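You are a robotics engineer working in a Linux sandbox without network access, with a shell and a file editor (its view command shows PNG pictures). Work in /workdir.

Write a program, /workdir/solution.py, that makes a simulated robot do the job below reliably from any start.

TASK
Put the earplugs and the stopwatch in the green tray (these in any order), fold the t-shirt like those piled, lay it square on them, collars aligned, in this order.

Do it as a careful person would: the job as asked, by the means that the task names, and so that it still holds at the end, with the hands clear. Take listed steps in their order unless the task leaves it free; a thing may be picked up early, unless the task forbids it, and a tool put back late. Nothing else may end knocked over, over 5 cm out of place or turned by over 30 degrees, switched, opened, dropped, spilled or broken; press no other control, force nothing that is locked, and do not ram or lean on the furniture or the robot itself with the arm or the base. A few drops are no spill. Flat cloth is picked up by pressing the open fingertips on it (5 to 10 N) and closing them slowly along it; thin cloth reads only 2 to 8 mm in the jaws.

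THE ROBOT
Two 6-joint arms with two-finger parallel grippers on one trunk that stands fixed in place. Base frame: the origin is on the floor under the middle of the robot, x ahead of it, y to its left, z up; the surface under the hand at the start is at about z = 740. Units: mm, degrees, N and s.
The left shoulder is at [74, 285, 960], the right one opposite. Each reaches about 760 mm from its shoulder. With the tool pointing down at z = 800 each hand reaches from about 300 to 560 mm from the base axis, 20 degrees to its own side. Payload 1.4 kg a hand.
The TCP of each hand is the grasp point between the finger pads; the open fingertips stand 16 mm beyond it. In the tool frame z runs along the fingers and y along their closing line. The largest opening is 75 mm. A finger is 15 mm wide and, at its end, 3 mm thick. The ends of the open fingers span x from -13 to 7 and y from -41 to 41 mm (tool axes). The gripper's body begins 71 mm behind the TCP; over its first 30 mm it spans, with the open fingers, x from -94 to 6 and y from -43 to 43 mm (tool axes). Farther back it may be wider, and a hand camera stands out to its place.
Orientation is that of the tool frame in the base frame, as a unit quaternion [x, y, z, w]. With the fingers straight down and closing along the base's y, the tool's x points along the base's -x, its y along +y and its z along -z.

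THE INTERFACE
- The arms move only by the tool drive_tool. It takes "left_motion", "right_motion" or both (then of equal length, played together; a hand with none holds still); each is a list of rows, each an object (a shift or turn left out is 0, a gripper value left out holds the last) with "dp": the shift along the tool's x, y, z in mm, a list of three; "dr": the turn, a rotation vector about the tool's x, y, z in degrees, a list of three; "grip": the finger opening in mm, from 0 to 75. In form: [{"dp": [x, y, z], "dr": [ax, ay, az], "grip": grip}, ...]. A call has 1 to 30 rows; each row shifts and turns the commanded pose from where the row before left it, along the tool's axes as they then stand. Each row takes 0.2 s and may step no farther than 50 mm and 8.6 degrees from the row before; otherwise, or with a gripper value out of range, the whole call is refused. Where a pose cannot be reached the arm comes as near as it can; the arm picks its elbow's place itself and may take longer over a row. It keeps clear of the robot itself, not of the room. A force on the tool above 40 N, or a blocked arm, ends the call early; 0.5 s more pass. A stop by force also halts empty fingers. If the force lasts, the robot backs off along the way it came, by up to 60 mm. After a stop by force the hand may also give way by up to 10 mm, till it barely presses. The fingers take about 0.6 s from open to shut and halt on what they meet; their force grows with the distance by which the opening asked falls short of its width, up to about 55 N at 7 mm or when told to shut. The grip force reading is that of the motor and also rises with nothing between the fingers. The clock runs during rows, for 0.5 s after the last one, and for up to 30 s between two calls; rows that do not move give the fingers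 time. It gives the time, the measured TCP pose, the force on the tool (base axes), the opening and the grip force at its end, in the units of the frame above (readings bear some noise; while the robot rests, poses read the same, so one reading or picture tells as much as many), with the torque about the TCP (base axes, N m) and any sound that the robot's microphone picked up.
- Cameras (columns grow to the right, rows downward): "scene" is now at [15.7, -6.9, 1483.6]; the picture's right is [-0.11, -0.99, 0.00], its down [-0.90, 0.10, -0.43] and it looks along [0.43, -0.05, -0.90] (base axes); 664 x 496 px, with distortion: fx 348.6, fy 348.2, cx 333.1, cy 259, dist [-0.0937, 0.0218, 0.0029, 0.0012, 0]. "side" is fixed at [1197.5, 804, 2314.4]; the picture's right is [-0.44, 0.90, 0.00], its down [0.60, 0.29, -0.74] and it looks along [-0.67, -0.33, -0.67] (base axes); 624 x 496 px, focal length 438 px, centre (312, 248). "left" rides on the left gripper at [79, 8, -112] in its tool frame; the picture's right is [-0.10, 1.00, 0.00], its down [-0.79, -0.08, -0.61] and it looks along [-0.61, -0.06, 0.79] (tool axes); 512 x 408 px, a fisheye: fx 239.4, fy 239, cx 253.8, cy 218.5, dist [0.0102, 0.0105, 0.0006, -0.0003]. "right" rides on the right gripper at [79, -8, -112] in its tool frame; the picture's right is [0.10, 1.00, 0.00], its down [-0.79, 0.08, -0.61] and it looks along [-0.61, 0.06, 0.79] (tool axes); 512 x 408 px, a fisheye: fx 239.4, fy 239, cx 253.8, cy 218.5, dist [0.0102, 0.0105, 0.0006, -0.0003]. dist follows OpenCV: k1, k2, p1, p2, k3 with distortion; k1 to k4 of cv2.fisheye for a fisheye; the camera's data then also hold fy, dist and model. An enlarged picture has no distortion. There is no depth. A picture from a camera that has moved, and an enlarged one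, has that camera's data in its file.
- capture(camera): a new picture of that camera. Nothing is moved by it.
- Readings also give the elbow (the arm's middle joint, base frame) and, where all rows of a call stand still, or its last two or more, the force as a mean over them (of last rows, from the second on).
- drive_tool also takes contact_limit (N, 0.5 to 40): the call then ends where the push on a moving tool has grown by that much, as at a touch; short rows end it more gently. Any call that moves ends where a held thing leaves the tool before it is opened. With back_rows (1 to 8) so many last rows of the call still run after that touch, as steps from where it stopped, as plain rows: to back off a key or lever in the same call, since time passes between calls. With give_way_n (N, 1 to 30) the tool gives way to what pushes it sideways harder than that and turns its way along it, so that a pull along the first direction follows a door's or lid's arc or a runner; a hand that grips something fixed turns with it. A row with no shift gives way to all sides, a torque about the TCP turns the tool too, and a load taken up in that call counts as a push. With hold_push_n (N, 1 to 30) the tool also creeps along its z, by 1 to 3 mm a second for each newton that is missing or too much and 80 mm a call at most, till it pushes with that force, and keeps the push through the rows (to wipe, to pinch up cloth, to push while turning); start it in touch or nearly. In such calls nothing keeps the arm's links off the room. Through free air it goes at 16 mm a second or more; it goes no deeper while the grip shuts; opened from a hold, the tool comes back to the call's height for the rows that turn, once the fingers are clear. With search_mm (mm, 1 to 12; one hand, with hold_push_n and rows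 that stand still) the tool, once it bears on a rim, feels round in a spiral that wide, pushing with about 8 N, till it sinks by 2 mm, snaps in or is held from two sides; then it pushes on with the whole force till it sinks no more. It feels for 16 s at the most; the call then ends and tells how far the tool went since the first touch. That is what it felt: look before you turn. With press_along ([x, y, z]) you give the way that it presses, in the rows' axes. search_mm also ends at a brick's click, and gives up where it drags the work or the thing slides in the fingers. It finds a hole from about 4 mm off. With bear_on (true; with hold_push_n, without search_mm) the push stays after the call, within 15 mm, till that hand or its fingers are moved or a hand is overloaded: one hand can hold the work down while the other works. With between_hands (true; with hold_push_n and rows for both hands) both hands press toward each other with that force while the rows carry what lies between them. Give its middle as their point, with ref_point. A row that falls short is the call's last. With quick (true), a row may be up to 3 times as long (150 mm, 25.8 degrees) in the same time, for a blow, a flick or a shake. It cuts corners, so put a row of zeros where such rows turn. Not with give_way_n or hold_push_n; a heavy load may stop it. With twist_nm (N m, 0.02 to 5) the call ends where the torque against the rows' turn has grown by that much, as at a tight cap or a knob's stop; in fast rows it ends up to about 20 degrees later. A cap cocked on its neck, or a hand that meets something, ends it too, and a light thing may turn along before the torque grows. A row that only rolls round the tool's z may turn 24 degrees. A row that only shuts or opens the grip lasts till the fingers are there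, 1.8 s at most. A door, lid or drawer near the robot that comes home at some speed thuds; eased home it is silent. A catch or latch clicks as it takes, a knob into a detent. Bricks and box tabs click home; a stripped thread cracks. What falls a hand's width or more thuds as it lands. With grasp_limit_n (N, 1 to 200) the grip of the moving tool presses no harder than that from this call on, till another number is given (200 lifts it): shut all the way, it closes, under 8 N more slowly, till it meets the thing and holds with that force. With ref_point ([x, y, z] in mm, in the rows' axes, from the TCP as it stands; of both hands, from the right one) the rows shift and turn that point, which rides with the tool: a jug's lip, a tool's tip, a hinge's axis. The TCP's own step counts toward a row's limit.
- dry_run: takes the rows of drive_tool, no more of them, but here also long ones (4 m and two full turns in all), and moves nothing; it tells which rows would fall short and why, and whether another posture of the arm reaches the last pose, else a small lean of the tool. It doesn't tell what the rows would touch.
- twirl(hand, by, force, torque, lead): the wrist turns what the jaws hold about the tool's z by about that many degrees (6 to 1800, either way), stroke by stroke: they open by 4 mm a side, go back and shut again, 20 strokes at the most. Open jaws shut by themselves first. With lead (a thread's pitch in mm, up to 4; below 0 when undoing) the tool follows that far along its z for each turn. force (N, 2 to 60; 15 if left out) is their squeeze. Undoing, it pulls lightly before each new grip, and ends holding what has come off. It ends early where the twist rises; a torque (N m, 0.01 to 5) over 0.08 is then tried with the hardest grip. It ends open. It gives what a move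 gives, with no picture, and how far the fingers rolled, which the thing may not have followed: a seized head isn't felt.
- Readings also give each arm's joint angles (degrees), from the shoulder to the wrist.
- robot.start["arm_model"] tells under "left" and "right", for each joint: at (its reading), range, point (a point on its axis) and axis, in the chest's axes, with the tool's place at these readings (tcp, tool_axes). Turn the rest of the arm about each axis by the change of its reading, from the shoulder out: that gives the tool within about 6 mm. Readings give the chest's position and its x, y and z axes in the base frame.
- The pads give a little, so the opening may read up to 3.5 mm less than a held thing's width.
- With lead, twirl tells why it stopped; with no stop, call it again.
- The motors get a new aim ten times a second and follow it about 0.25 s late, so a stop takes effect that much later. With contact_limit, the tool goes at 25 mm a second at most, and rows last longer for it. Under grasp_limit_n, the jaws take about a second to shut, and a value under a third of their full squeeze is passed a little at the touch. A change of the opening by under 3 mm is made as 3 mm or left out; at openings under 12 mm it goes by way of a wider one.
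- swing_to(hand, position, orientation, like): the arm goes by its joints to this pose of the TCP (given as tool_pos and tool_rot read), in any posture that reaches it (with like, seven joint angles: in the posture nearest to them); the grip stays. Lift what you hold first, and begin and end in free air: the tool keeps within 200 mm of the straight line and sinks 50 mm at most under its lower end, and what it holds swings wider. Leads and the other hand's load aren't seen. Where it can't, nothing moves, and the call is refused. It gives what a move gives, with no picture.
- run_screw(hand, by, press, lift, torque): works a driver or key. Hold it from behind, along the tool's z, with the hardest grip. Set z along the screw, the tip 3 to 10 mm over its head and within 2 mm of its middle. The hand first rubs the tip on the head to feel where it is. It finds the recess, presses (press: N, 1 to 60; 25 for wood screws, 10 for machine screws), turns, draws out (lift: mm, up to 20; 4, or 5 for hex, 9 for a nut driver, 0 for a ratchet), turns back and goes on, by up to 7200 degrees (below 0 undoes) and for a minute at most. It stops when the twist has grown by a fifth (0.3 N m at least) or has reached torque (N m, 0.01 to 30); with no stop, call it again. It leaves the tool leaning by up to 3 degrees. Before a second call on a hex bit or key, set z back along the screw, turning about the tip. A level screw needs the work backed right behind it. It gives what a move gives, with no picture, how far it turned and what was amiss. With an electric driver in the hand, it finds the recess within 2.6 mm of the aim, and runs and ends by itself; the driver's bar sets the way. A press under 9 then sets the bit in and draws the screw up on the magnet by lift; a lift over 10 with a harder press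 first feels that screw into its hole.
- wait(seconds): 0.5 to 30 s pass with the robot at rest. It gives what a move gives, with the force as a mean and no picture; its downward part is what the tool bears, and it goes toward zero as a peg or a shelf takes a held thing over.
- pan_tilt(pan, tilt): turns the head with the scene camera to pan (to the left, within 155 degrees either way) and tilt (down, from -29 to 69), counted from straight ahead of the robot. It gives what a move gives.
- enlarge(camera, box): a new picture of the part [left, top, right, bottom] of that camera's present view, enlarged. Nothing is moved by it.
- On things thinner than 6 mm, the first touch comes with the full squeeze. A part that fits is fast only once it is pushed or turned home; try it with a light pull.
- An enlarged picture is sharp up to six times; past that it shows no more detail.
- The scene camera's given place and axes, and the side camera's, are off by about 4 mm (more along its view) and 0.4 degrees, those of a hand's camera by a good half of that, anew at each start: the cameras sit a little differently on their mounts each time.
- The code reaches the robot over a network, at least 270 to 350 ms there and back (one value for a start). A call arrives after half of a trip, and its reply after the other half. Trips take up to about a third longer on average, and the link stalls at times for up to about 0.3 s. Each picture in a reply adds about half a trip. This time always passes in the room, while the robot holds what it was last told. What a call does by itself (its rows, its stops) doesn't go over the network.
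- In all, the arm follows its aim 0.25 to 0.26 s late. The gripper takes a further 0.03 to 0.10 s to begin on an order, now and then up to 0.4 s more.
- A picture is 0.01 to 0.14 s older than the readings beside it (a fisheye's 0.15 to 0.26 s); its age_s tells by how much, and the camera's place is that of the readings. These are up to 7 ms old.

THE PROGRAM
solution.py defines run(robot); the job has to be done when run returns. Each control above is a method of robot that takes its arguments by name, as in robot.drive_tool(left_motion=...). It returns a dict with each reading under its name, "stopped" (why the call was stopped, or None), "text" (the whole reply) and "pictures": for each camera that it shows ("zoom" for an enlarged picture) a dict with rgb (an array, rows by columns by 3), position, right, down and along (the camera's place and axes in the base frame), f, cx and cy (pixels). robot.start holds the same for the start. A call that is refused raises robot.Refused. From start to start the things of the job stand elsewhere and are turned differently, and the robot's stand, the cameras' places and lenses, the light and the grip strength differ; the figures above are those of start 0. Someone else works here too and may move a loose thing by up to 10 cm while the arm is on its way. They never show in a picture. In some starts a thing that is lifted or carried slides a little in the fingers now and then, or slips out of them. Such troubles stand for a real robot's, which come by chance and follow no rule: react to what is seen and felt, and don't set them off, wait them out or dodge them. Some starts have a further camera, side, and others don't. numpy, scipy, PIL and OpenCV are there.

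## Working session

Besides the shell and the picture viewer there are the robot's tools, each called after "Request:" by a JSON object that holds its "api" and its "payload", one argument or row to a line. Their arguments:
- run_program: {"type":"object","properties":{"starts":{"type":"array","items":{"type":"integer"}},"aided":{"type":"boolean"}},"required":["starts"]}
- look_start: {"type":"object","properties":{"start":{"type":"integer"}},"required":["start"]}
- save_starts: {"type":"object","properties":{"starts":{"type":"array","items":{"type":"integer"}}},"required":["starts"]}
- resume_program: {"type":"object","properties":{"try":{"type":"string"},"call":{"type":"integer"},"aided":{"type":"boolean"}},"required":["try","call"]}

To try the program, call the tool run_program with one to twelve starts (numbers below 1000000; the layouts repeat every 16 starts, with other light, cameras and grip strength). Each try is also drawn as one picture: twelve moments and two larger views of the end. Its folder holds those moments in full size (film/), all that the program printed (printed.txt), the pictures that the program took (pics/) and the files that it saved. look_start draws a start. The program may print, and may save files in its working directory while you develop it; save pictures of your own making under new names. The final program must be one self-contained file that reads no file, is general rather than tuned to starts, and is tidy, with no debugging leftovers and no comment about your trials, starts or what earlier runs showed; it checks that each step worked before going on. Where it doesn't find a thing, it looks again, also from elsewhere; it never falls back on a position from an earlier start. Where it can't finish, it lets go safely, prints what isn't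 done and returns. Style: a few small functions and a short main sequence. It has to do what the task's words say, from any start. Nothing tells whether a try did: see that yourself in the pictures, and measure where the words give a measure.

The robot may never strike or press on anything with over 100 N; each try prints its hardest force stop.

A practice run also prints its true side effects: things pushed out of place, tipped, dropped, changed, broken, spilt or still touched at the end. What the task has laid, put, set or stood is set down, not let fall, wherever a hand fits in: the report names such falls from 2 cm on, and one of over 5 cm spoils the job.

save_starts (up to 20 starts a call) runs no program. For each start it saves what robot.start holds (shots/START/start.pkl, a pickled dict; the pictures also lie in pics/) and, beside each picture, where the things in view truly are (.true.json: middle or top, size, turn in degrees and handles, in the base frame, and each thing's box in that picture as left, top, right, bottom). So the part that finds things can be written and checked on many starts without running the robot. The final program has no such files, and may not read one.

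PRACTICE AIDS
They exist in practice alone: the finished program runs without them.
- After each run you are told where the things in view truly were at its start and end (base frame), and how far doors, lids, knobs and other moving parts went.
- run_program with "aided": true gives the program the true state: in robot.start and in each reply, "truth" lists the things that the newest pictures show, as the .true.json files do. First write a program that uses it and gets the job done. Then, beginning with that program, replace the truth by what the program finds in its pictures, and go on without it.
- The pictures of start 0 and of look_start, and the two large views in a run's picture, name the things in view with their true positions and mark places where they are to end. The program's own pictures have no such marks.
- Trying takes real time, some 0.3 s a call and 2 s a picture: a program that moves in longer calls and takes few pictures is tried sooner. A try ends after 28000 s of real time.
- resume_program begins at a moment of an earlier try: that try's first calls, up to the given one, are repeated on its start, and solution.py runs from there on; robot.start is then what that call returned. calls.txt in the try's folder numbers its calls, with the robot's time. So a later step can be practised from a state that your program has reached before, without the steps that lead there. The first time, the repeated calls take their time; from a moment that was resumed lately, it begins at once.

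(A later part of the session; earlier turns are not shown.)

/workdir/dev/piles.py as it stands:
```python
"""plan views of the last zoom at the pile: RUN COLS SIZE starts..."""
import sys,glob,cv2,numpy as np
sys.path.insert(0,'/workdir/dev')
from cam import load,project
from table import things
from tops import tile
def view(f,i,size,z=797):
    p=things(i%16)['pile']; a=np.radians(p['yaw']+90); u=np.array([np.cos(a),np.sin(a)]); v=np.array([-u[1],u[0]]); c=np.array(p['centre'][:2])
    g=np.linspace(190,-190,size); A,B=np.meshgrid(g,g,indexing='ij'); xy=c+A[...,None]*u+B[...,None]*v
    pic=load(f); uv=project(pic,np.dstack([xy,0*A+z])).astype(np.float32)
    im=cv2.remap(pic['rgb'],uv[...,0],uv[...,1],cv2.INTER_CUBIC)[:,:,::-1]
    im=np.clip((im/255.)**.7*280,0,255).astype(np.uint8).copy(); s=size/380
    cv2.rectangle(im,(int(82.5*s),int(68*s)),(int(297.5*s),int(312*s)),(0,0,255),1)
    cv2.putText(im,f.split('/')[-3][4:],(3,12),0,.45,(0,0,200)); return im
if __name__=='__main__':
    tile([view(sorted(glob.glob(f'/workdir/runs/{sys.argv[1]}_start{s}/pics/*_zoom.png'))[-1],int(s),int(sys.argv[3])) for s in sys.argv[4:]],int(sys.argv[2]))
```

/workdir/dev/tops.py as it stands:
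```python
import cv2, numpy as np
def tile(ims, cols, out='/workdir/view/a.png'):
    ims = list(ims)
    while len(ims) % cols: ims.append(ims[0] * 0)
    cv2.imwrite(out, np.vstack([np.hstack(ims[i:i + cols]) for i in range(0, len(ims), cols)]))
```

View /workdir/view/a.png

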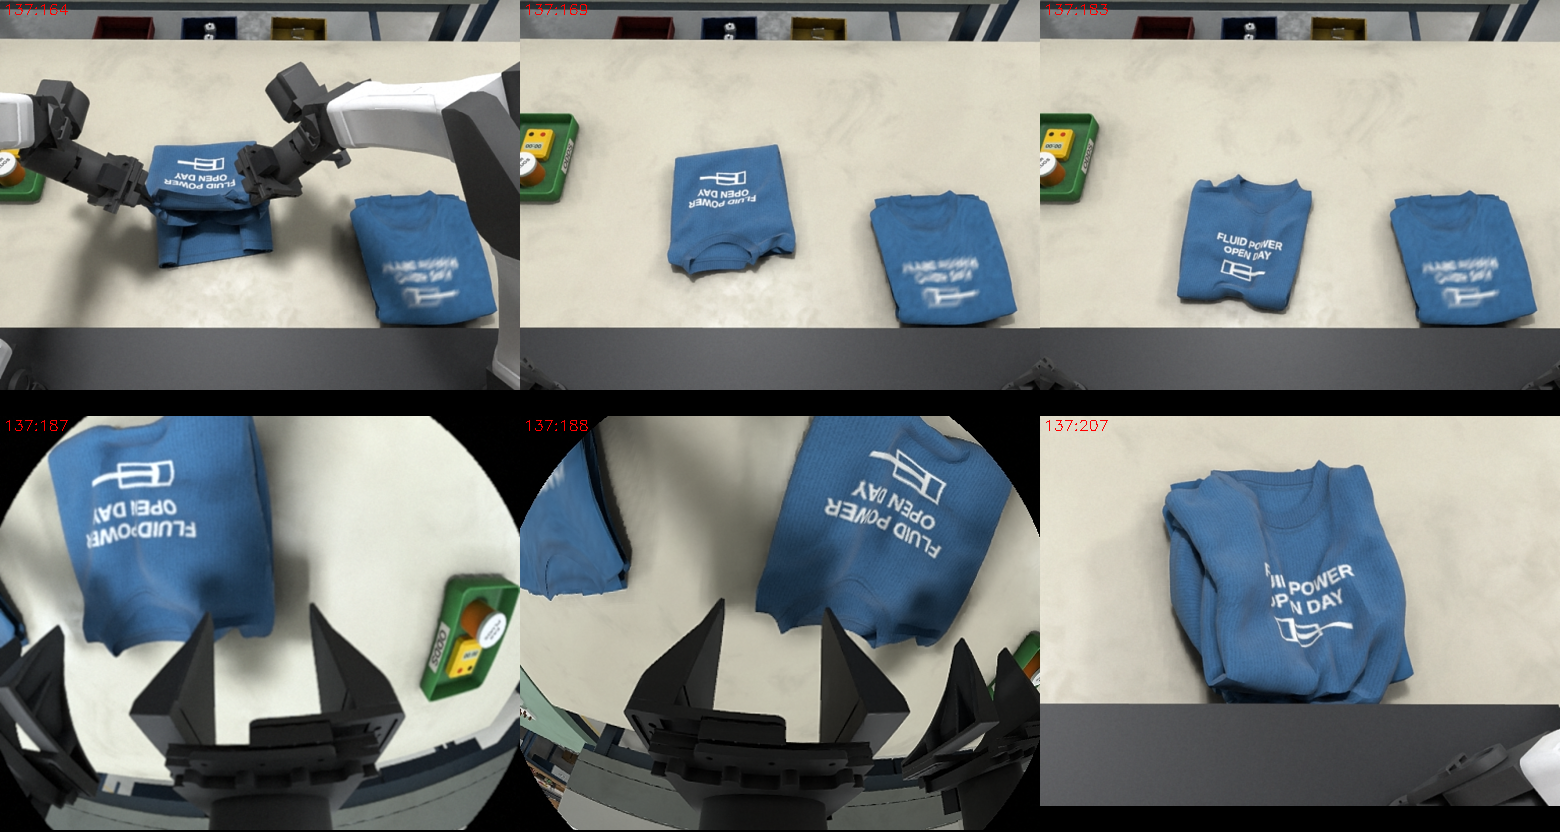

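```bash
cd /workdir/dev; cat f/1_arm.py f/2_see.py
```

```text
"""Puts the earplugs and the stopwatch in the tray, then folds the t-shirt and lays it on the pile.

The shirt lies face down with its collar away from the robot. Its sides are folded onto its back and the collar is
brought down to the hem; the packet is then towed round and carried to the pile by both hands.

Places are in the base frame (mm) and angles in degrees. A hand's place is the middle between its fingertips.
"""
import re
from collections import namedtuple
from contextlib import suppress

import cv2
import numpy as np
from scipy.ndimage import binary_fill_holes, map_coordinates
from scipy.optimize import least_squares
from scipy.spatial.transform import Rotation

X, Y, UP = np.eye(3)
SIDES = {'left': 1, 'right': -1}
TABLE, CLOTH, PILE_TOP = 740., 742., 783.  # heights
OBSTACLES = {}  # name: middle, half size and top of a thing that has been seen


class Unfinished(Exception):
    """A step could not be done."""


class Missed(Exception):
    """The hands didn't get or keep the cloth and have let go, so the move may be tried anew."""


# ---------------------------------------------------------------- geometry

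def unit(degrees):
    a = np.radians(degrees)
    return np.stack([np.cos(a), np.sin(a), 0 * a], -1)


def heading(d):
    return np.degrees(np.arctan2(d[..., 1], d[..., 0]))


def left_of(d):
    return np.cross(UP, d)


def at_z(p, z=CLOTH):
    return np.array([p[0], p[1], z])


def distance(p, q):
    return np.hypot(p[0] - q[0], p[1] - q[1])


def turn(axis, degrees=1.):
    return Rotation.from_rotvec(axis * np.asarray(degrees, float)[..., None], degrees=True).as_matrix()


def rotvec(rot):
    return Rotation.from_matrix(rot).as_rotvec(degrees=True)


def angle(a, b):
    """The angle between two orientations."""
    return np.degrees(np.arccos(((a * b).sum((-2, -1)) / 2 - .5).clip(-1, 1)))


def tool(yaw=0, lean=0):
    """Orientation of a hand that faces yaw, its fingertips level and leaning that way."""
    return turn(UP, yaw) @ turn(Y, 180 - lean)


def leaning(yaw, lean, toward):
    """Orientation of a hand that faces yaw while its fingers lean toward another heading."""
    return turn(np.cross(unit(toward), UP), lean) @ tool(yaw)


# ---------------------------------------------------------------- model of the arms

BASE = {hand: np.array([60., 300. * side, 960.]) for hand, side in SIDES.items()}
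SHOULDER, UPPER_ARM, FOREARM, WRIST_LINK = 20., 264., 252.2, 74.
TIP = np.array([-3., 0., 16.])  # from the TCP, in tool axes
WRIST = TIP + [44., 0., 166.3]
LOW, HIGH = np.array([[-88., -88., -90., -72., -86., -116.], [88., 118., 159., 99.5, 86., 116.]])
STIFF = np.array([80., 80., 80., 10., 10., 10.])  # N m per radian
PLAY = np.array([.45, 1.2, .9, 1.1, .8, .8])  # by this much friction holds each joint back
REACH = 772
PLATE_FRONT, PLATE_SIDE, PLATE_TOP = 164, 440, 867  # the plate that the arms stand on
# Balls that cover a hand, in tool axes, and the radii of those along the arm followed by these.
BALLS = np.array([(-44, 0, -130), (-44, 0, -90), (-70, 25, -70), (-70, -25, -70), (-15, 25, -70), (-15, -25, -70),
                  (-15, 20, -25), (-15, -20, -25), (-3, 20, 5), (-3, -20, 5), (82, 0, -115), (40, 0, -113)]) - TIP
RADII = np.array([50] * 5 + [58] + [50] * 4 + [52] * 2 + [40] * 2 + [28] * 4 + [22, 22, 12, 12, 24, 10])
PARK = {'left': (np.array([250., 550, 930]), tool(50)), 'right': (np.array([220., -620, 930]), tool(-60))}


def inverse(hand, tip, rots):
    """Joint angles for each orientation, and the least margin that they leave to the arm's limits."""
    rots = rots.reshape(-1, 3, 3)
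    wrist = tip - rots @ WRIST - BASE[hand]
    out, x, z = unit(heading(wrist)), rots[:, :, 0], rots[:, :, 2]
    pitch = np.arctan2(-z[:, 2], (z * out).sum(1))
    ahead = (wrist * out).sum(1) - SHOULDER - WRIST_LINK * np.cos(pitch)
    high = wrist[:, 2] + WRIST_LINK * np.sin(pitch)
    span = np.hypot(ahead, high)
    bend = np.arccos(np.clip((span ** 2 - UPPER_ARM ** 2 - FOREARM ** 2) / (2 * UPPER_ARM * FOREARM), -1, 1))
    lift = np.arctan2(ahead, high) - np.arctan2(FOREARM * np.sin(bend), UPPER_ARM + FOREARM * np.cos(bend))
    unrolled = -out * np.sin(pitch)[:, None] - UP * np.cos(pitch)[:, None]
    roll = np.arctan2((np.cross(z, unrolled) * x).sum(1), (unrolled * x).sum(1))
    sway = np.arcsin((z * left_of(out)).sum(1).clip(-1, 1))
    q = np.c_[heading(wrist), np.degrees(np.c_[lift, bend, np.pi / 2 + pitch - lift - bend, sway, roll])]
    return q, np.minimum(np.minimum(q - LOW, HIGH - q).min(1), (UPPER_ARM + FOREARM - span) * .4)


def solve(hand, tip, rot):
    return inverse(hand, tip, rot)[0][0]


def forward(hand, q):
    """The hand's place and orientation and the places of shoulder, elbow and wrist, for each row of joint angles."""
    q = np.atleast_2d(q)
    out = unit(q[:, 0])
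    joints = [BASE[hand] + SHOULDER * out]
    for length, slope in zip((UPPER_ARM, FOREARM, WRIST_LINK), np.radians(np.cumsum(q[:, 1:4], 1)).T):
        joints.append(joints[-1] + length * (out * np.sin(slope)[:, None] + UP * np.cos(slope)[:, None]))
    rots = turn(UP, q[:, 0]) @ turn(Y, q[:, 1:4].sum(1)) @ turn(X, -q[:, 4]) @ turn(UP, q[:, 5])
    return joints[-1] + rots @ WRIST, rots, np.stack(joints, 1)


def levers(hand, q):
    """How far the fingertips rise (m) for a radian of each joint."""
    heights = forward(hand, q + np.r_[np.zeros((1, 6)), np.eye(6) * .01])[0][:, 2]
    return (heights[1:] - heights[0]) / np.radians(.01) / 1000


def bearing(hand, q, force):
    """What to add to the joints' aim so that the soft arm presses down with this force, within a safe offset."""
    lever = levers(hand, q)
    return np.degrees(-min(force, .056 / (lever ** 2 / STIFF).sum()) * lever / STIFF)


def hull(opening):
    """Corners of the fingers, the gripper and its camera, from the fingertips in tool axes."""
    g = opening / 2
    rings = [(16, -13, 7, g + 3.5), (-10, -34, 7, g + 8.5), (-37, -55, 7, g + 12.5), (-59, -94, 7, 62),
             (-85, -94, 7, 43), (-109, -90, 15, 32), (-174, -76, -12, 32)]
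    body = [(x, y, z) for z, back, front, half in rings for x in (back, front) for y in (-half, half)]
    camera = [(x, y, z) for x in (66, 98) for y in (-16, 16) for z in (-130, -98)]
    return np.array(body + camera + [(35, 0, -112)]) - TIP


def clearance(tip, rots, opening, sink):
    """Least distance of the hand from the robot's plate (after sinking by sink), the table and the obstacles."""
    x, y, z = np.moveaxis(rots @ hull(opening).T + np.reshape(tip, (-1, 3, 1)), 1, 0)
    room = np.maximum(np.maximum(x - PLATE_FRONT, abs(y) - PLATE_SIDE), z - sink - PLATE_TOP).min(1)
    x, y, z = x[:, 8:], y[:, 8:], z[:, 8:]
    room = np.minimum(room, z.min(1) - TABLE - 8)
    for middle, half, top in OBSTACLES.values():
        beside = np.maximum(abs(x - middle[0]) - half[0], abs(y - middle[1]) - half[1])
        room = np.minimum(room, np.maximum(beside, z - top).min(1))
    return room


def elbow_room(hand, q, tip, rots):
    """Distance by which the hand and its camera clear their own upper arm."""
    slope, out = np.radians(q[:, 1:2]), unit(q[:, 0])
    arm = (out * np.sin(slope) + UP * np.cos(slope))[:, None]
    parts = (tip - BASE[hand] - SHOULDER * out)[:, None] + BALLS[2:11] @ rots.transpose(0, 2, 1)
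    along = (parts * arm).sum(-1, keepdims=True).clip(0, UPPER_ARM)
    return (np.linalg.norm(parts - along * arm, axis=-1) - RADII[-10:-1] - ([60] * 8 + [40])).min(1)


def apart(left, right):
    """Least distance between the two arms at these joint angles."""
    def balls(hand, q):
        tips, rots, p = forward(hand, q)
        links = [p[:, i:i + 1] + (p[:, i + 1:i + 2] - p[:, i:i + 1]) * np.arange(0, 1, .2)[:, None] for i in (0, 1)]
        return np.concatenate([*links, p[:, 2:], tips[:, None] + BALLS @ rots.transpose(0, 2, 1)], 1).astype(np.float32)

    a, b = balls('left', left), balls('right', right)
    squares = (a * a).sum(-1)[:, :, None] + (b * b).sum(-1)[:, None] - 2 * a @ b.transpose(0, 2, 1)
    return (np.sqrt(squares.clip(0)) - RADII[:, None] - RADII).min((1, 2))


def other(hand):
    return 'right' if hand == 'left' else 'left'


def strain(hand, tip, rots, margin=6, opening=45, sink=0, beside=None):
    """Joint angles for each orientation, and a price for nearing limits, obstacles or the other arm's angles beside."""
    q, room = inverse(hand, tip, rots)
    free = np.minimum(clearance(tip, rots, opening, sink), elbow_room(hand, q, tip, rots))
    price = 20 * (np.maximum(margin - room, 0) + np.maximum(6 - free, 0))
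    if beside is not None:
        price += 3 * np.maximum(46 - apart(**{hand: q, other(hand): beside}), 0)
    return q, price


def spread_turns(count, most):
    axes = np.random.default_rng(0).normal(size=(count, 3))
    return turn(axes / np.linalg.norm(axes, axis=1)[:, None], most * np.linspace(0, 1, count) ** .7)


NUDGES = spread_turns(2500, 120), spread_turns(500, 24), spread_turns(500, 6)


def nearest(hand, tip, like, level=False, **limits):
    """The orientation that reaches tip freely and is least turned from like; with level, its jaws slope the same."""
    best = like
    for nudges in NUDGES:
        rots = nudges @ best
        slope = level * 600 * abs(rots[:, 2, 1] - like[2, 1])
        best = rots[np.argmin(strain(hand, tip, rots, **limits)[1] + angle(rots, like) + slope)]
    return best


def postures(tips, likes, **limits):
    """Joint angles that bring each hand to its tip, near its liked orientation and clear of the other hand."""
    q = {}
    for hand in 2 * sorted(tips, reverse=True):
        if hand not in q or len(q) == 2 and apart(**q)[0] < 44:
            rot = nearest(hand, tips[hand], likes[hand], beside=q.get(other(hand)), **limits)
            q[hand] = solve(hand, tips[hand], rot)
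    return q


# ---------------------------------------------------------------- driving the arms

class Arms:
    """Moves the arms through stations. A station maps hands to joint aims and may set 'grip', 'step' and 'rows'."""

    def __init__(self, robot):
        self.robot, self.last, self.view, self.adrift = robot, robot.start, None, set(SIDES)
        self.aim = {hand: self.joints(hand) for hand in SIDES}

    def pose(self, hand):
        rot = Rotation.from_quat(self.last[hand + '_tool_rot']).as_matrix()
        return self.last[hand + '_tool_pos'] + rot @ TIP, rot

    def joints(self, hand):
        return solve(hand, *self.pose(hand))

    def gap(self, hand):
        return self.last[hand + '_finger_gap']

    def steered(self, hand, q):
        """The aim that brings the sticky joints from where they are to q."""
        now = self.joints(hand)
        lag, way = self.aim[hand] - now, np.sign(q - now)
        return np.where(abs(q - now) < .1, self.aim[hand], q + np.where(way * lag > .5 * PLAY, lag, way * PLAY))

    def rows(self, station, hands):
        """The rows that lead from the present aims to the station's, which become the aims."""
        ends, count = {hand: station.get(hand, self.aim[hand]) for hand in hands}, station.get('rows', 1)
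        for hand in hands:
            tips, rots, _ = forward(hand, np.linspace(self.aim[hand], ends[hand], 9))
            shift = np.linalg.norm(np.diff(tips, axis=0), axis=1).max() / station.get('step', 44)
            count = max(count, int(np.ceil(8 * max(shift, angle(rots[:-1], rots[1:]).max() / 8.2))))
        rows = [{} for _ in range(count)]
        for hand in hands:
            tips, rots, _ = forward(hand, np.linspace(self.aim[hand], ends[hand], count + 1))
            for row, shift, a, b in zip(rows, np.diff(tips - rots @ TIP, axis=0), rots, rots[1:]):
                row[hand] = {'dp': (a.T @ shift).tolist(), 'dr': rotvec(a.T @ b).tolist()}
            if 'grip' in station and hand in station:
                rows[0][hand]['grip'] = float(station['grip'])
        self.aim.update(ends)
        return rows

    def go(self, *stations, **options):
        """Plays the stations and tells whether all went well. One that is out of reach is skipped."""
        hands = [hand for hand in SIDES if any(hand in station for station in stations)]
        rows = [(i, row) for i, station in enumerate(stations) for row in self.rows(station, hands)]
        for first in range(0, len(rows) if hands else 0, 30):
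            part = rows[first:first + 30]
            motions = {hand + '_motion': [row[hand] for _, row in part] for hand in hands}
            self.last = self.robot.drive_tool(**motions, **options)
            short = re.search(r'out of reach.*?row (\d+)', self.last['text'])
            if self.last['stopped'] or short:
                halted = SIDES if self.last['stopped'] else hands  # a stop resets the idle hand's aim as well
                self.aim.update({hand: self.joints(hand) for hand in halted})
                self.adrift.update(halted)
                if short:
                    self.go(*stations[part[min(int(short[1]), len(part)) - 1][0] + 1:], **options)
                return False
        return True

    def path(self, ways, end=None, likes=None, step=35, opening=10):
        """Stations along each hand's way, in the orientations likes or else turning evenly toward end."""
        def rots(q):
            return {h: forward(h, q[h])[1][0] for h in ways}

        q, lead, stations = {h: self.joints(h) for h in ways}, dict.fromkeys(ways, 0), []
        count = len(next(iter(ways.values())))
        if not likes:
            end = rots(postures({h: way[-1] for h, way in ways.items()}, end or rots(q), opening=opening))
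        for i in range(count):
            like = {h: likes[h][i] if likes else rot @ turn(rotvec(rot.T @ end[h]), 1 / (count - i))
                    for h, rot in rots(q).items()}
            was, q = q, postures({h: way[i] for h, way in ways.items()}, like, opening=opening)
            lead = {h: np.clip(lead[h] + 2 * (q[h] - was[h]), -PLAY, PLAY) for h in ways}
            stations.append({'step': step, **{h: q[h] + lead[h] for h in ways}})
        return stations

    def follow(self, ways, **manner):
        return self.go(*self.path(ways, **manner))

    def settle(self, hand, tip, rot, step=8, tries=1):
        """Brings a hand to rest as exactly as can be at a pose close by, unless it lands on something first."""
        q = solve(hand, tip, nearest(hand, tip, rot, level=True, margin=2, opening=self.gap(hand)))
        for _ in range(tries):
            free = self.go({hand: self.steered(hand, q), 'step': step}, {'rows': 1})
            if not free or self.last[hand + '_force'][2] > 8 or np.linalg.norm(self.pose(hand)[0] - tip) < 4.5:
                break

    def set_grip(self, hand, opening, force):
        """Stops pressing down and works the fingers where they are. Tells whether they hold something."""
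        tip, rot = self.pose(hand)
        eased = {hand: solve(hand, tip + UP * 4, rot), 'rows': 3}
        self.go(eased, {**eased, 'grip': opening, 'rows': 4 if opening else 6}, grasp_limit_n=force)
        return self.holding(hand)

    def holding(self, hand):
        return self.gap(hand) > 35 and self.last[hand + '_grasp_force'] > 5

    def travel(self, goals, **more):
        """Takes the hands through free air to their joint aims, in the order that keeps the arms farthest apart."""
        def room(order):
            at, least = dict(self.aim), 55
            for move in order:
                least = min(least, apart(**{h: np.linspace(at[h], move.get(h, at[h]), 12) for h in SIDES}).min())
                at.update(move)
            return least

        singly = [{hand: q} for hand, q in goals.items()]
        order = max([goals], singly, singly[::-1], key=room)
        if not any(self.go(*[{**move, **more} for move in order], {'rows': 1}) for _ in range(2)):
            raise Unfinished('an arm is blocked')

    def home(self):
        """Swings each hand whose aim isn't known exactly to its parking pose."""
        for hand in sorted(self.adrift):
            tip, rot = PARK[hand]
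            self.last = self.robot.swing_to(hand=hand, position=(tip - rot @ TIP).tolist(),
                                            orientation=Rotation.from_matrix(rot).as_quat().tolist())
            self.aim[hand] = self.joints(hand) if self.last['stopped'] else solve(hand, tip, rot)
        self.adrift.clear()

    def park(self, hands):
        self.travel({hand: solve(hand, *PARK[hand]) for hand in hands})
        self.home()

    def clear_view(self):
        """Swings the arms out of the way and turns the head to the table."""
        self.home()
        self.robot.pan_tilt(pan=0, tilt=62)
        self.view = self.capture('scene')

    def capture(self, camera):
        return self.robot.capture(camera=camera)['pictures'][camera]

    def look(self, middle, half):
        """An enlarged picture, by the head's camera, of the table within half (x, y) of middle."""
        corners = [at_z(middle, TABLE) + [half[0] * i, half[1] * j, 0] for i in (-1, 1) for j in (-1, 1)]
        seen, size = project(self.view, corners), self.view['rgb'].shape[1::-1]
        box = np.r_[seen.min(0).clip(0, size), seen.max(0).clip(0, size)].astype(int)
        return self.robot.enlarge(camera='scene', box=box.tolist())['pictures']['zoom']

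    def let_go(self):
        """Lowers whatever a hand still holds till it touches, then opens and lifts the hand."""
        for hand in SIDES:
            self.aim[hand] = self.joints(hand)
        shut = [hand for hand in SIDES if self.gap(hand) < 30 or self.holding(hand)]
        if shut:
            self.go(*self.path({hand: [at_z(self.pose(hand)[0], TABLE + 10)] for hand in shut}), contact_limit=10)
            for hand in shut:
                self.set_grip(hand, 70, 200)
            self.follow({hand: [at_z(self.pose(hand)[0], PILE_TOP + 90)] for hand in shut})


# ---------------------------------------------------------------- seeing

CELL = 1.5  # pictures are redrawn as plans of the table, on a grid with cells of this size
GRID = np.stack(np.meshgrid(np.arange(140., 880, CELL), np.arange(-720., 720, CELL), indexing='ij'), -1)
WHOLE_TABLE = (510, 0), (340, 690)  # middle and half size of a place to look at
HALVES = ((510, 280), (340, 400)), ((510, -280), (340, 400))
SHIRT_PLACE = (480, 10), (310, 410)
COMPASS = unit(np.arange(0., 360, 3))[:, :2].T


def by_hand(pic):
    return pic.get('model') == 'fisheye'


def project(pic, points):
    """The pixels at which a picture shows these points."""
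    axes = np.c_[pic['right'], pic['down'], pic['along']]
    x, y, z = np.moveaxis((np.asarray(points, float) - pic['position']) @ axes, -1, 0)
    k = pic.get('dist')
    if by_hand(pic):
        r = np.hypot(x, y) + 1e-9
        t = np.minimum(np.arctan2(r, z), 1.7)
        scale = t * np.polyval(np.r_[k[::-1], 1], t * t) / r
        u, v = x * scale, y * scale
    else:
        u, v = x / z, y / z
        if k is not None:
            r2 = u * u + v * v
            scale = 1 + k[0] * r2 + k[1] * r2 ** 2 + k[4] * r2 ** 3
            u, v = (u * scale + 2 * k[2] * u * v + k[3] * (r2 + 2 * u * u),
                    v * scale + 2 * k[3] * u * v + k[2] * (r2 + 2 * v * v))
    return np.stack([pic['f'] * u + pic['cx'], pic.get('fy', pic['f']) * v + pic['cy']], -1)


def rays(pic, pixels):
    """The directions in which a hand's fisheye sees these pixels."""
    p = (pixels - [pic['cx'], pic['cy']]) / [pic['f'], pic['fy']]
    seen = t = np.linalg.norm(p, axis=1) + 1e-9
    for _ in range(6):
        t = seen / np.polyval(np.r_[pic['dist'][::-1], 1], t * t)
    return np.c_[p * (np.sin(t) / seen)[:, None], np.cos(t)] @ np.array([pic['right'], pic['down'], pic['along']])


def grid_pixels(pic, z):
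    return project(pic, np.insert(GRID, 2, z, -1)).astype(np.float32)


def plan(pic, z):
    """The picture's colours at the places of GRID on the level z."""
    rgb = cv2.GaussianBlur(pic['rgb'], (0, 0), .6)
    return cv2.remap(rgb, grid_pixels(pic, z), None, cv2.INTER_LINEAR).astype(np.float32)


def morph(mask, how, radius):
    disc = cv2.getStructuringElement(cv2.MORPH_ELLIPSE, (2 * radius + 1,) * 2)
    return cv2.morphologyEx(mask.astype(np.uint8), how, disc) > 0


def patches(mask, least):
    """The connected parts of a plan that cover at least so many square mm, the largest first."""
    _, labels, stats, _ = cv2.connectedComponentsWithStats(mask.astype(np.uint8), connectivity=4)
    return [labels == i for i in np.argsort(-stats[:, 4]) if i and stats[i, 4] * CELL ** 2 >= least]


def blue(rgb, least=.2):
    r, g, b = np.moveaxis(rgb, -1, 0)
    mask = ((b - r) / (b + r + 12) > least) & (b > g)
    return cv2.morphologyEx(mask.astype(np.uint8), cv2.MORPH_OPEN, np.ones((3, 3))) > 0


def solid(mask):
    return binary_fill_holes(morph(mask, cv2.MORPH_CLOSE, 4))


def search(arms, name, spot, place=WHOLE_TABLE):
    """What spot finds in a picture from the head or, failing that, in wider ones and those from each hand."""
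    for view in (place, WHOLE_TABLE, *HALVES):
        found = spot(arms.look(*view))
        if found is not None:
            return found
    for hand, side in SIDES.items():
        for y in (420, 150):
            arms.travel(postures({hand: np.array([450., y * side, 920])}, {hand: tool(0, 25)}))
            found = spot(arms.capture(hand))
            arms.park([hand])
            if found is not None:
                return found
    raise Unfinished(f'cannot find the {name}')


def hand_error(arms, hand, outline, z=CLOTH + 2):
    """Shift and turn of the true hand against its reading, from how its camera sees the shirt's known outline."""
    pic, tip = arms.capture(hand), arms.pose(hand)[0]
    rgb = cv2.GaussianBlur(pic['rgb'], (0, 0), .8).astype(np.float32)
    cloth = binary_fill_holes(morph(blue(rgb, .15), cv2.MORPH_CLOSE, 6))  # cloth looks paler from a low angle
    bare = ~cloth & (rgb[..., 0] > .4 * np.percentile(rgb[..., 0][~cloth], 85))
    border = cloth & ~morph(cloth, cv2.MORPH_ERODE, 1) & morph(bare, cv2.MORPH_DILATE, 5)
    sight = rays(pic, np.argwhere(border)[:, ::-1].astype(float))
    outside, inside = (cv2.distanceTransform(mask.astype(np.uint8), cv2.DIST_L2, 5) for mask in (~outline, outline))
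    field = CELL * cv2.GaussianBlur(outside - inside, (0, 0), 1).astype(float)

    def landing(error):
        rot = turn(error[3:])
        eye, ray = tip + error[:3] + rot @ (pic['position'] - tip), sight @ rot.T
        far = (z - eye[2]) / np.minimum(ray[:, 2], -.05)
        p = eye[:2] + far[:, None] * ray[:, :2]
        return map_coordinates(field, ((p - GRID[0, 0]) / CELL).T, order=1, mode='nearest'), p, far

    error, spread = np.zeros(6), np.array([7., 7, 6, 3, 3, 3])
    off, p, far = landing(error)
    keep = (far < 520) & (sight[:, 2] < -.3) & (p[:, 0] > 150) & (abs(off) < 15 + .12 * far)
    sight, weight = sight[keep], 240 * np.sqrt(-sight[keep, 2]) / far[keep]
    if len(sight) < 60:
        return error
    for scale in (12, 8, 5, 3, 2, 2, 1.5, 1.5, 1.5):
        miss = landing(error)[0] * weight
        slope = np.stack([landing(error + step)[0] * weight - miss for step in np.eye(6) * .2], 1) / .2
        trust = .1 / (scale ** 2 + miss ** 2) / (1 + (miss / scale / 3) ** 2)
        curvature = slope.T * trust @ slope + np.diag(spread ** -2)
        error = error - np.linalg.solve(curvature, slope.T @ (trust * miss) + error / spread ** 2)
    return error * ((abs(landing(error)[0] * weight) < 2).mean() > .3)


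# ---------------------------------------------------------------- outlines of cloth

def extreme(points, direction):
    """The place at which the points reach farthest in that direction."""
    along = points @ direction[:2]
    return at_z(points[along > along.max() - 2.5].mean(0))


def rim(outline, u, v, along):
    """The outline's point on the side v, that far along u."""
    points = GRID[outline]
    off = abs(points @ u[:2] - along)
    return at_z(u * along + v * (points[off < off.min() + 6] @ v[:2]).max())


def end_line(outline, middle, u):
    """How far along u the middle part of the outline reaches."""
    points = GRID[outline]
    return np.percentile(points[abs((points - middle[:2]) @ left_of(u)[:2]) < 62] @ u[:2], 99.8)


def long_axis(outline, u, first, last):
    """Far end, direction and width of a shape that lies roughly along u, from these shares of its two sides."""
    points = GRID[outline]
    along, across = points @ u[:2], points @ left_of(u)[:2]
    cuts = along.min() + np.linspace(first, last, 30) * np.ptp(along)
    sides = np.array([(across[abs(along - cut) < 2].max(), across[abs(along - cut) < 2].min()) for cut in cuts])
    middle = u * cuts.mean() + left_of(u) * sides.mean()
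    u = unit(heading(u) + np.degrees(np.arctan(np.polyfit(cuts, sides.mean(1), 1)[0])))
    return at_z(middle + u * ((points @ u[:2]).max() - middle @ u)), u, np.ptp(sides.mean(0))


Flat = namedtuple('Flat', 'hem u span')  # middle of the hem, direction to the collar, half the span of the sleeves
Packet = namedtuple('Packet', 'middle u length width')  # u points to the collar
SHIRT_LENGTH, HEM_TO_CUFF = 487, 386


def flat_frame(outline):
    """How the open shirt lies, from the outer corners of its two cuffs."""
    u = X
    for _ in range(3):
        left, right = (extreme(GRID[outline], .26 * u + side * left_of(u)) for side in (1, -1))
        u = unit(heading(left - right) - 90)
    return Flat((left + right) / 2 - HEM_TO_CUFF * u, u, distance(left, right) / 2)


def with_hem(outline, flat):
    """The outline carried on behind the robot's plate, down to the hem."""
    along, across = (GRID - flat.hem[:2]) @ flat.u[:2], GRID @ left_of(flat.u)[:2]
    band = across[outline & (along > 30) & (along < max(40, along[outline].min() + 10))]
    return outline & (along > 30) | (along > 0) & (along <= 30) & (across > band.min()) & (across < band.max())


def packet(outline, roughly):
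    """The tightest box round the folded shirt, whose collar points to about that heading."""
    def ends(u, share):
        return np.percentile(GRID[outline] @ np.c_[u, left_of(u)][:2], [share, 100 - share], axis=0)

    u = min(unit(roughly + np.arange(-44., 45)), key=lambda u: np.prod(np.diff(ends(u, 1), axis=0)))
    low, high = ends(u, .2)
    return Packet(at_z((low + high) / 2 @ [u, left_of(u)]), u, *(high - low))


def find_pile(arms):
    """The pile of folded shirts, which is the printed cloth farthest to the right; it is noted as an obstacle."""
    def spot(pic):
        found = [solid(patch) for patch in patches(blue(plan(pic, PILE_TOP - 15)), 25000)
                 if (binary_fill_holes(patch) & ~patch).sum() > 200]
        outline = min(found, key=lambda patch: GRID[patch][:, 1].mean(), default=None)
        return None if outline is None or outline.sum() * CELL ** 2 > 65000 else outline

    middle = GRID[search(arms, 'pile', spot)].mean(0)
    outline, u = search(arms, 'pile', spot, (middle, (200, 200))), X
    for _ in range(3):
        end, u, width = long_axis(outline, u, .15, .8)
    length = SHIRT_LENGTH / 2
    back = end @ u - np.percentile(GRID[outline] @ u[:2], 98) + length / 2 - 15
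    middle = at_z(end - u * back + left_of(u) * 4, PILE_TOP)
    OBSTACLES['pile'] = middle, (130, 120), PILE_TOP + 2
    return Packet(middle, u, length, width)


def cloth_patches(pic, pile, z, least=300):
    """The patches of cloth in a picture that don't belong to the pile."""
    along, across = np.moveaxis((GRID - pile.middle[:2]) @ np.c_[pile.u, left_of(pile.u)][:2], -1, 0)
    return patches(blue(plan(pic, z)) & ~((abs(along - 10) < 150) & (across < 116)), least)


def find_shirt(arms, pile, z=CLOTH + 2):
    def spot(pic):
        return next(map(solid, cloth_patches(pic, pile, z, 25000)), None)

    return search(arms, 't-shirt', spot, SHIRT_PLACE)
```

```bash
cd /workdir/dev; for d in ../runs/0[23]*_start*; do if grep -q "packet" $d/printed.txt 2>/dev/null; then echo "$(basename $d): $(tr '\n' ' ' < $d/printed.txt | sed 's/.*_round/_round/' | cut -c1-190)"; fi; done | tail -75; cat resume_lay.py
```

```text
025_start54: _round 4.4  packet 342,94,-13,229,216 pile 309,-272,3,203  9.2 8.9 -3,1,1 -3,1,-1  packet 308,-278,4,233,206 
025_start55: _round 6.1  packet 324,-21,-17,222,205 pile 298,-380,10,203 NOREG  8.0 8.3 0,-3,0 0,0,0  packet 297,-375,7,223,189 
025_start57: _round 2.8  packet 351,118,-4,229,214 pile 311,-260,6,202  7.6 9.1 5,0,2 4,-5,-8  packet 309,-262,11,228,194 
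025_start60: _round 4.2  packet 342,-4,-26,229,207 pile 299,-410,-3,204  7.3 8.4 0,8,-1 -2,-1,0  packet 303,-413,-3,228,199 
025_start62: _round 6.2  packet 356,-5,-10,239,226 pile 299,-384,0,203  8.3 8.6 1,5,6 -5,4,4  packet 303,-376,-1,236,203 
025_start63: _round 4.1  packet 331,96,-8,227,216 pile 335,-278,-16,198  9.3 9.0 0,1,4 -2,3,-1  packet 337,-276,-15,227,198 
025_start64: _round 4.0  packet 338,-27,-21,223,225 pile 301,-442,2,203  7.9 9.0 -3,8,3 2,1,-5  packet 310,-441,1,241,197 
025_start67: _round 4.6  packet 348,94,-6,228,219 pile 309,-248,-1,200  9.2 8.9 -3,4,1 3,-1,-5  packet 313,-253,-1,232,204 
025_start70: _round 4.5  packet 357,118,-3,235,214 pile 325,-270,3,203  8.0 8.5 3,1,5 8,3,-1  packet 328,-284,8,239,220 
025_start72: _round 5.2  packet 332,84,-4,232,225 pile 294,-254,6,202  10.1 8.7 0,0,4 0,-6,-1  packet 298,-252,10,235,201 
026_start55: _round 3.8  packet 324,-25,-25,228,206 pile 298,-380,10,204 NOREG  7.0 6.7 -4,-4,-1 0,0,0  packet 300,-383,9,227,193 
026_start56: _round 4.4  packet 336,122,-3,226,219 pile 292,-256,6,203  8.4 8.9 3,-3,0 2,-8,-2  packet 293,-259,8,225,198 
026_start59: _round 4.6  packet 338,116,-9,231,204 pile 345,-316,-5,202  8.8 9.5 4,-1,0 7,8,-4  packet 346,-326,-3,234,208 
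026_start61: _round 6.8  packet 318,-68,-25,226,215 pile 323,-452,-1,205  9.2 9.2 -6,0,-5 -1,0,2  packet 324,-457,0,223,208 
026_start62: _round 4.7  packet 358,-15,-12,234,217 pile 299,-384,0,203  8.1 8.6 -1,9,6 -3,2,3  packet 305,-375,-3,236,204 
026_start64: _round 4.0  packet 350,-37,-25,227,213 pile 301,-442,2,203  7.6 8.3 0,7,-1 1,4,-1  packet 308,-437,1,234,198 
026_start65: _round 5.0  packet 361,86,-13,234,216 pile 330,-312,-6,203  8.2 9.0 4,2,8 -4,-4,1  packet 337,-318,-5,245,208 
026_start70: _round 3.8  packet 345,109,-8,227,208 pile 325,-270,3,203  7.5 8.5 4,1,0 6,0,-3  packet 328,-278,5,238,206 
026_start73: _round 5.1  packet 327,103,-2,230,211 pile 310,-264,6,201  8.9 8.0 4,-1,2 0,-8,0  packet 309,-270,10,227,199 
026_start74: _round 7.0  packet 333,120,-4,231,221 pile 304,-287,1,202  8.4 9.3 0,-1,3 -2,1,-1  packet 308,-293,0,233,212 
026_start76: _round 5.2  packet 353,0,-7,228,214 pile 302,-418,-4,204  9.9 9.3 -4,1,6 2,-4,-1  packet 307,-426,-1,231,205 
026_start77: _round 4.0  packet 345,-73,-18,235,206 pile 327,-459,-1,208  9.2 8.3 1,-1,-3 4,-1,2  packet 331,-465,0,237,207 
027_start64: pile 301,-443,2,203  packet 350,-37,-25,227,212 pile 301,-443,2,203 NOREG NOREG there 0,0,0 0,0,0  7.6 7.9 1,7,-2 1,5,-1  packet 307,-436,-1,233,193 
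028_start70: pile 325,-270,3,203  packet 345,109,-8,227,208 pile 325,-270,3,203 NOREG there 5,-4,0 0,0,0  8.0 8.8 4,-1,0 6,1,-3  packet 325,-277,5,232,203 
029_start62: _round 4.7  packet 365,-13,-10,238,229 pile 299,-384,0,203  7.5 8.6 -1,7,4 2,1,-1  packet 305,-378,0,240,203 
029_start64: _round 4.7  packet 361,-21,-16,237,228 pile 301,-442,2,203  8.6 8.6 -2,7,2 3,0,-6  packet 307,-440,0,235,198 
029_start66: _round 4.8  packet 330,-66,-21,233,208 pile 316,-423,-8,202  7.5 8.4 0,-8,-4 4,-1,2  packet 321,-424,-8,231,204 
029_start68: _round 6.6  packet 322,-61,-34,229,222 pile 304,-376,5,201  7.8 9.0 0,0,-3 1,2,-1  packet 304,-378,2,230,200 
029_start69: _round 4.3  packet 320,-24,-17,238,220 pile 358,-379,-5,204  9.2 8.7 -4,-10,0 -3,0,1  packet 361,-381,-8,232,203 
029_start71: _round 4.5  packet 333,-12,-14,232,226 pile 312,-380,10,207  8.8 9.1 -3,-3,1 6,-3,0  packet 312,-378,8,231,208 
029_start75: _round 4.3  packet 337,99,-5,236,223 pile 348,-310,-5,201  9.0 9.0 1,4,-1 -1,9,-4  packet 347,-319,-3,228,206 
029_start79: _round 7.0  packet 325,106,-3,232,226 pile 337,-287,-17,203  9.0 9.5 -3,2,1 -5,0,0  packet 337,-285,-17,231,212 
029_start83: _round 4.6  packet 353,113,-6,231,218 pile 314,-254,-2,203  8.5 7.5 5,0,2 3,-5,-3  packet 316,-259,-2,235,209 
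029_start86: _round 3.6  packet 350,118,-1,229,213 pile 315,-262,3,200  7.8 8.7 2,0,3 1,2,-4  packet 316,-268,5,228,201 
029_start88: _round 4.1  packet 339,84,-9,231,218 pile 302,-255,6,202  7.8 9.2 4,-1,2 -1,-5,0  packet 306,-254,7,226,203 
031_start75: _round 3.9  packet 332,111,-9,235,224 pile 348,-310,-5,201  9.0 9.4 0,2,-1 4,10,-2  packet 348,-324,-3,231,215 
031_start78: _round 4.1  packet 357,-29,-14,233,244 pile 298,-392,1,204  8.5 8.5 -6,4,0 -6,-2,1  packet 304,-392,3,236,229 
031_start80: _round 3.7  packet 351,-42,-12,232,223 pile 304,-452,1,206  8.3 8.2 -7,8,-1 2,-3,-3  packet 306,-460,8,233,214 
031_start81: _round 3.9  packet 348,109,-11,235,224 pile 326,-306,-7,203  8.2 9.4 3,8,3 1,0,-1  packet 327,-316,-6,237,216 
031_start82: _round 8.0  packet 316,-96,-23,232,214 pile 313,-437,-8,207  8.8 6.5 -4,-8,-2 2,-5,1  packet 309,-442,-6,226,201 
031_start84: _round 3.9  packet 336,-4,-18,230,217 pile 305,-372,5,203  8.4 8.2 -4,3,4 6,6,-2  packet 305,-386,5,227,217 
031_start85: _round 5.9  packet 320,-40,-11,234,225 pile 360,-382,-5,203  8.6 10.0 -1,-14,-6 2,-3,-3  packet 363,-388,-4,229,207 
031_start87: _round 6.5  packet 320,-22,-29,231,226 pile 309,-376,11,206  8.6 8.8 1,2,-2 4,-4,-3  packet 312,-380,11,237,197 
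031_start89: _round 4.2  packet 335,93,-5,238,204 pile 309,-255,6,201  7.5 9.0 4,-1,1 2,-2,-5  packet 306,-255,8,228,188 
031_start90: _round 4.5  packet 350,134,-4,228,214 pile 302,-283,0,199  9.1 8.5 2,-2,-5 0,-3,-3  packet 305,-287,1,226,198 
031_start92: _round 4.0  packet 331,20,-22,230,229 pile 290,-407,-3,204  9.7 8.7 -8,10,7 -7,4,0  packet 293,-415,-2,224,208 
031_start93: _round 4.5  packet 352,-50,-7,223,215 pile 330,-449,-1,204  9.5 8.7 3,0,0 8,4,-2  packet 333,-457,1,229,208 
032_start100: _round 4.2  packet 352,12,-8,233,219 pile 303,-369,5,203  8.6 9.0 -5,5,3 4,9,-6  packet 305,-383,4,228,220 
032_start106: _round 5.5  packet 347,155,-3,239,244 pile 301,-272,0,200  9.0 8.9 -2,11,2 0,7,-4  packet 305,-280,3,237,206 
032_start108: _round 3.7  packet 338,2,-17,237,224 pile 298,-413,-3,205  6.8 9.9 0,5,-1 -2,-2,-3  packet 302,-422,-2,229,214 
032_start109: _round 5.7  packet 349,-46,-17,230,215 pile 335,-439,-1,201  9.5 9.1 0,5,3 10,7,-1  packet 339,-437,-3,225,200 
032_start80: _round 4.2  packet 347,-47,-21,232,245 pile 304,-452,1,207  8.5 8.8 -5,10,0 -3,-1,1  packet 307,-457,5,231,216 
032_start91: _round 4.5  packet 348,128,1,222,221 pile 357,-314,-5,199  8.4 8.7 6,-4,3 9,4,-4  packet 356,-326,-2,225,207 
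032_start94: _round 4.1  packet 354,-46,-9,228,225 pile 297,-392,0,203  8.7 7.8 -7,2,1 1,-1,2  packet 302,-394,-1,230,212 
032_start95: _round 5.9  packet 337,86,-7,232,218 pile 328,-289,-17,200  9.8 9.4 -2,-6,1 -1,-3,0  packet 328,-295,-17,229,210 
032_start96: _round 3.8  packet 347,-35,-15,226,223 pile 309,-454,2,208  9.6 8.0 -3,5,6 0,0,2  packet 316,-459,5,245,217 
032_start97: _round 4.1  packet 361,133,-8,237,232 pile 329,-295,-6,200  6.6 10.4 2,11,4 4,1,-9  packet 332,-301,-3,235,205 
032_start98: _round 4.3  packet 324,-98,-24,231,225 pile 312,-428,-8,203  9.0 9.4 -4,-7,-5 0,-2,-2  packet 313,-433,-6,226,214 
032_start99: _round 4.6  packet 347,119,0,231,216 pile 315,-252,-1,203  8.3 9.2 4,5,3 2,-2,1  packet 318,-262,0,240,215 
033_start100: _round 6.6  packet 325,-23,-34,231,207 pile 303,-369,5,203  9.5 8.8 3,4,2 1,7,-4  packet 305,-374,2,229,207 
033_start106: _round 4.4  packet 341,158,5,240,239 pile 301,-272,0,200  7.8 7.8 -3,12,3 2,9,-6  packet 303,-282,2,229,215 
033_start55: _round 5.1  packet 330,-26,-21,230,216 pile 298,-380,10,204  8.0 8.6 -1,-5,0 -5,-6,0  packet 300,-380,9,232,189 
033_start75: _round 6.2  packet 330,112,1,231,216 pile 348,-310,-5,201  8.6 9.0 1,4,2 -4,11,-2  packet 348,-322,-5,230,215 
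033_start84: _round 4.2  packet 337,1,-9,228,219 pile 305,-372,5,203  8.7 9.0 -3,0,3 6,6,-6  packet 309,-385,5,231,216 
033_start86: _round 4.5  packet 342,136,-1,234,221 pile 315,-262,3,200  9.0 8.7 -1,4,0 2,4,-3  packet 318,-269,3,231,207 
033_start88: _round 3.5  packet 333,76,-12,226,212 pile 302,-255,6,202  6.7 7.6 5,-1,0 3,-4,-2  packet 304,-264,8,224,207 
033_start89: _round 6.4  packet 335,137,1,234,213 pile 309,-255,6,201  7.7 6.8 5,0,-2 2,-3,-8  packet 301,-253,9,228,199 
033_start90: _round 4.5  packet 345,117,-4,229,229 pile 302,-283,0,199  8.3 8.3 0,-3,-2 2,-2,-5  packet 304,-290,-2,225,211 
033_start92: _round 7.2  packet 334,14,-16,231,225 pile 290,-407,-3,204  8.6 9.1 -8,7,5 -5,3,-3  packet 293,-416,-2,225,210 
033_start93: _round 4.2  packet 335,-76,-30,226,217 pile 330,-449,-2,203  8.7 8.1 3,-1,-4 7,2,0  packet 332,-450,-5,223,208 
033_start96: _round 4.2  packet 352,-34,-15,230,226 pile 309,-454,2,208  8.8 8.4 -4,7,2 0,-1,-5  packet 315,-461,2,241,210 
035_start112: pile 302,-457,1,208  packet 340,-53,-20,234,224 pile 302,-457,1,208  8.8 8.6 0,8,2 1,-3,-4  packet 306,-464,4,234,218 
036_start96: pile 309,-454,2,208  packet 353,-33,-16,229,226 pile 309,-454,2,208  7.4 8.6 -5,6,3 -1,-1,-4  packet 317,-459,2,246,207 
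037_start96: pile 309,-454,2,208  packet 352,-34,-15,230,226 pile 309,-454,2,208  7.6 8.6 -5,7,3 0,-1,-4  packet 316,-459,4,243,215 
038_start112: pile 302,-457,1,208  packet 341,-53,-21,234,224 pile 302,-457,1,208  8.8 8.8 0,8,2 2,-4,-4  packet 306,-461,2,234,216 

def _lay(arms, pile):
    find(arms, TRAY); lay_on_pile(arms, pile)
STEPS = (('lay', _lay),)
def _cv(self):
    self.aim = {hand: solve(hand, *PARK[hand]) for hand in SIDES}; self.adrift.clear(); self.view = self.capture('scene')
Arms.clear_view = _cv
```

```bash
cd /workdir/runs; for d in 034_* 039_* 040_*; do echo -n "$d: "; python3 - "$d" <<'E'
import sys
L=[l.split()[-1] for l in open(sys.argv[1]+'/calls.txt') if l.strip() and l.split()[0].isdigit()]
i=max(k for k,l in enumerate(L) if l=='capture')
print(sum(l=='drive_tool' for l in L[i:]), end='; ')
E
done
```

```text
034_start110: 11; 034_start111: 10; 034_start112: 11; 034_start113: 10; 034_start114: 11; 034_start115: 10; 034_start116: 11; 034_start117: 3; 034_start118: 10; 034_start119: 10; 034_start120: 10; 034_start121: 10; 039_start122: 10; 039_start123: 10; 039_start124: 11; 039_start125: 11; 039_start126: 11; 039_start127: 10; 039_start128: 11; 039_start129: 10; 039_start130: 11; 039_start131: 10; 039_start132: 10; 039_start133: 10; 040_start134: 10; 040_start135: 10; 040_start136: 10; 040_start137: 15; 040_start138: 10; 040_start139: 10; 040_start140: 11; 040_start141: 11; 040_start142: 11; 040_start143: 10; 040_start144: 11; 040_start149: 10; 
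```

```bash
cd /workdir/dev; cat dbg.py; cat n7.py; cat ../runs/040_start137/pics/164_zoom.json; ls
```

```text
"""solution with fit overlays recorded"""
import types
src = ''.join(open(f'/workdir/dev/f/{n}').read() for n in ('1_arm.py', '2_see.py', '3_things.py', '4_cloth.py'))
src = src.replace("    if matching > .6", "    DEBUG.append((Spot(best.x[:3], best.x[3]), matching, border, patch.sum() / area))\n    if matching > .6")
m = types.ModuleType('sol'); exec(src + "\nDEBUG = []\ndef ints(v): return ','.join(str(int(round(x))) for x in np.ravel(v))", m.__dict__)
import numpy as np
def tell(r):
    z = r[:, 2]
    return 'y%.0f l%.0f t%.0f' % (np.degrees(np.arctan2(-r[0, 1], r[1, 1])), np.degrees(np.arccos(-z[2].clip(-1, 1))), m.heading(z))
m.tell = tell
import glob,sys
from piles import view
from tops import tile
import cv2
ims=[]
for a in sys.argv[3:]:
    r,s=a.split(':'); im=view(sorted(glob.glob(f'/workdir/runs/{r}_start{s}/pics/*_zoom.png'))[-1],int(s),int(sys.argv[2])); cv2.putText(im,r,(80,12),0,.45,(0,0,200)); ims.append(im)
tile(ims,int(sys.argv[1]))
{"position": [18.8, 0.0, 1486.1], "right": [0.0008, -1.0, 0.0], "down": [-0.8836, -0.0007, -0.4683], "along": [0.4683, 0.0004, -0.8836], "f": 587.9, "cx": 341.1, "cy": 259.9, "age_s": 0.092}_last.py
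_t.py
allz.py
amb.py
amb2.py
amb3.py
amb4.py
an1.py
an2.py
an3.py
an4.py
an5.py
an6.py
at.py
c1.py
calib.py
calib2.py
calib3.py
calib4.py
calib5.py
calib6.py
calib7.py
calib8.py
cam.py
chk.sh
clr.py
col.py
col2.py
col3.pkl
col3.py
col4.py
collar_far.py
comp.py
core.py
core0.py
core1.py
core2.py
core3.py
core4.py
dbg.py
e1.py
e10.py
e11.py
e12.py
e13.py
e14.py
e15.py
e16.py
e2.py
e3.py
e4.py
e5.py
e7.py
e8.py
e9.py
ed.py
errs.py
f
f_021
f_023
f_025
f_026
f_029
f_031
f_032
f_033
f_039
fake.py
fake2.py
fake3.py
fake4.py
fake5.py
fake6.py
fake7.py
fake8.py
final_034.py
final_039.py
fric.npy
fric.py
fric2.py
hands.py
kin.py
lay.py
lg.py
lib.py
mk.sh
mkr.sh
mont.py
n1.py
n2.pkl
n2.py
n3.py
n4.npy
n4.py
n5.py
n6.pkl
n6.py
n7.py
n8.py
objs.py
ov.py
p1.py
p2.py
p3.py
peeks.py
piles.py
pshape.py
reach.py
reg.py
reg2.py
reg3.py
reg4.py
res.py
resume_lay.py
resume_t.py
scan.py
see.py
see1.py
seq.py
seq2.py
seq3.py
t1.py
table.py
tops.py
v19.py
```

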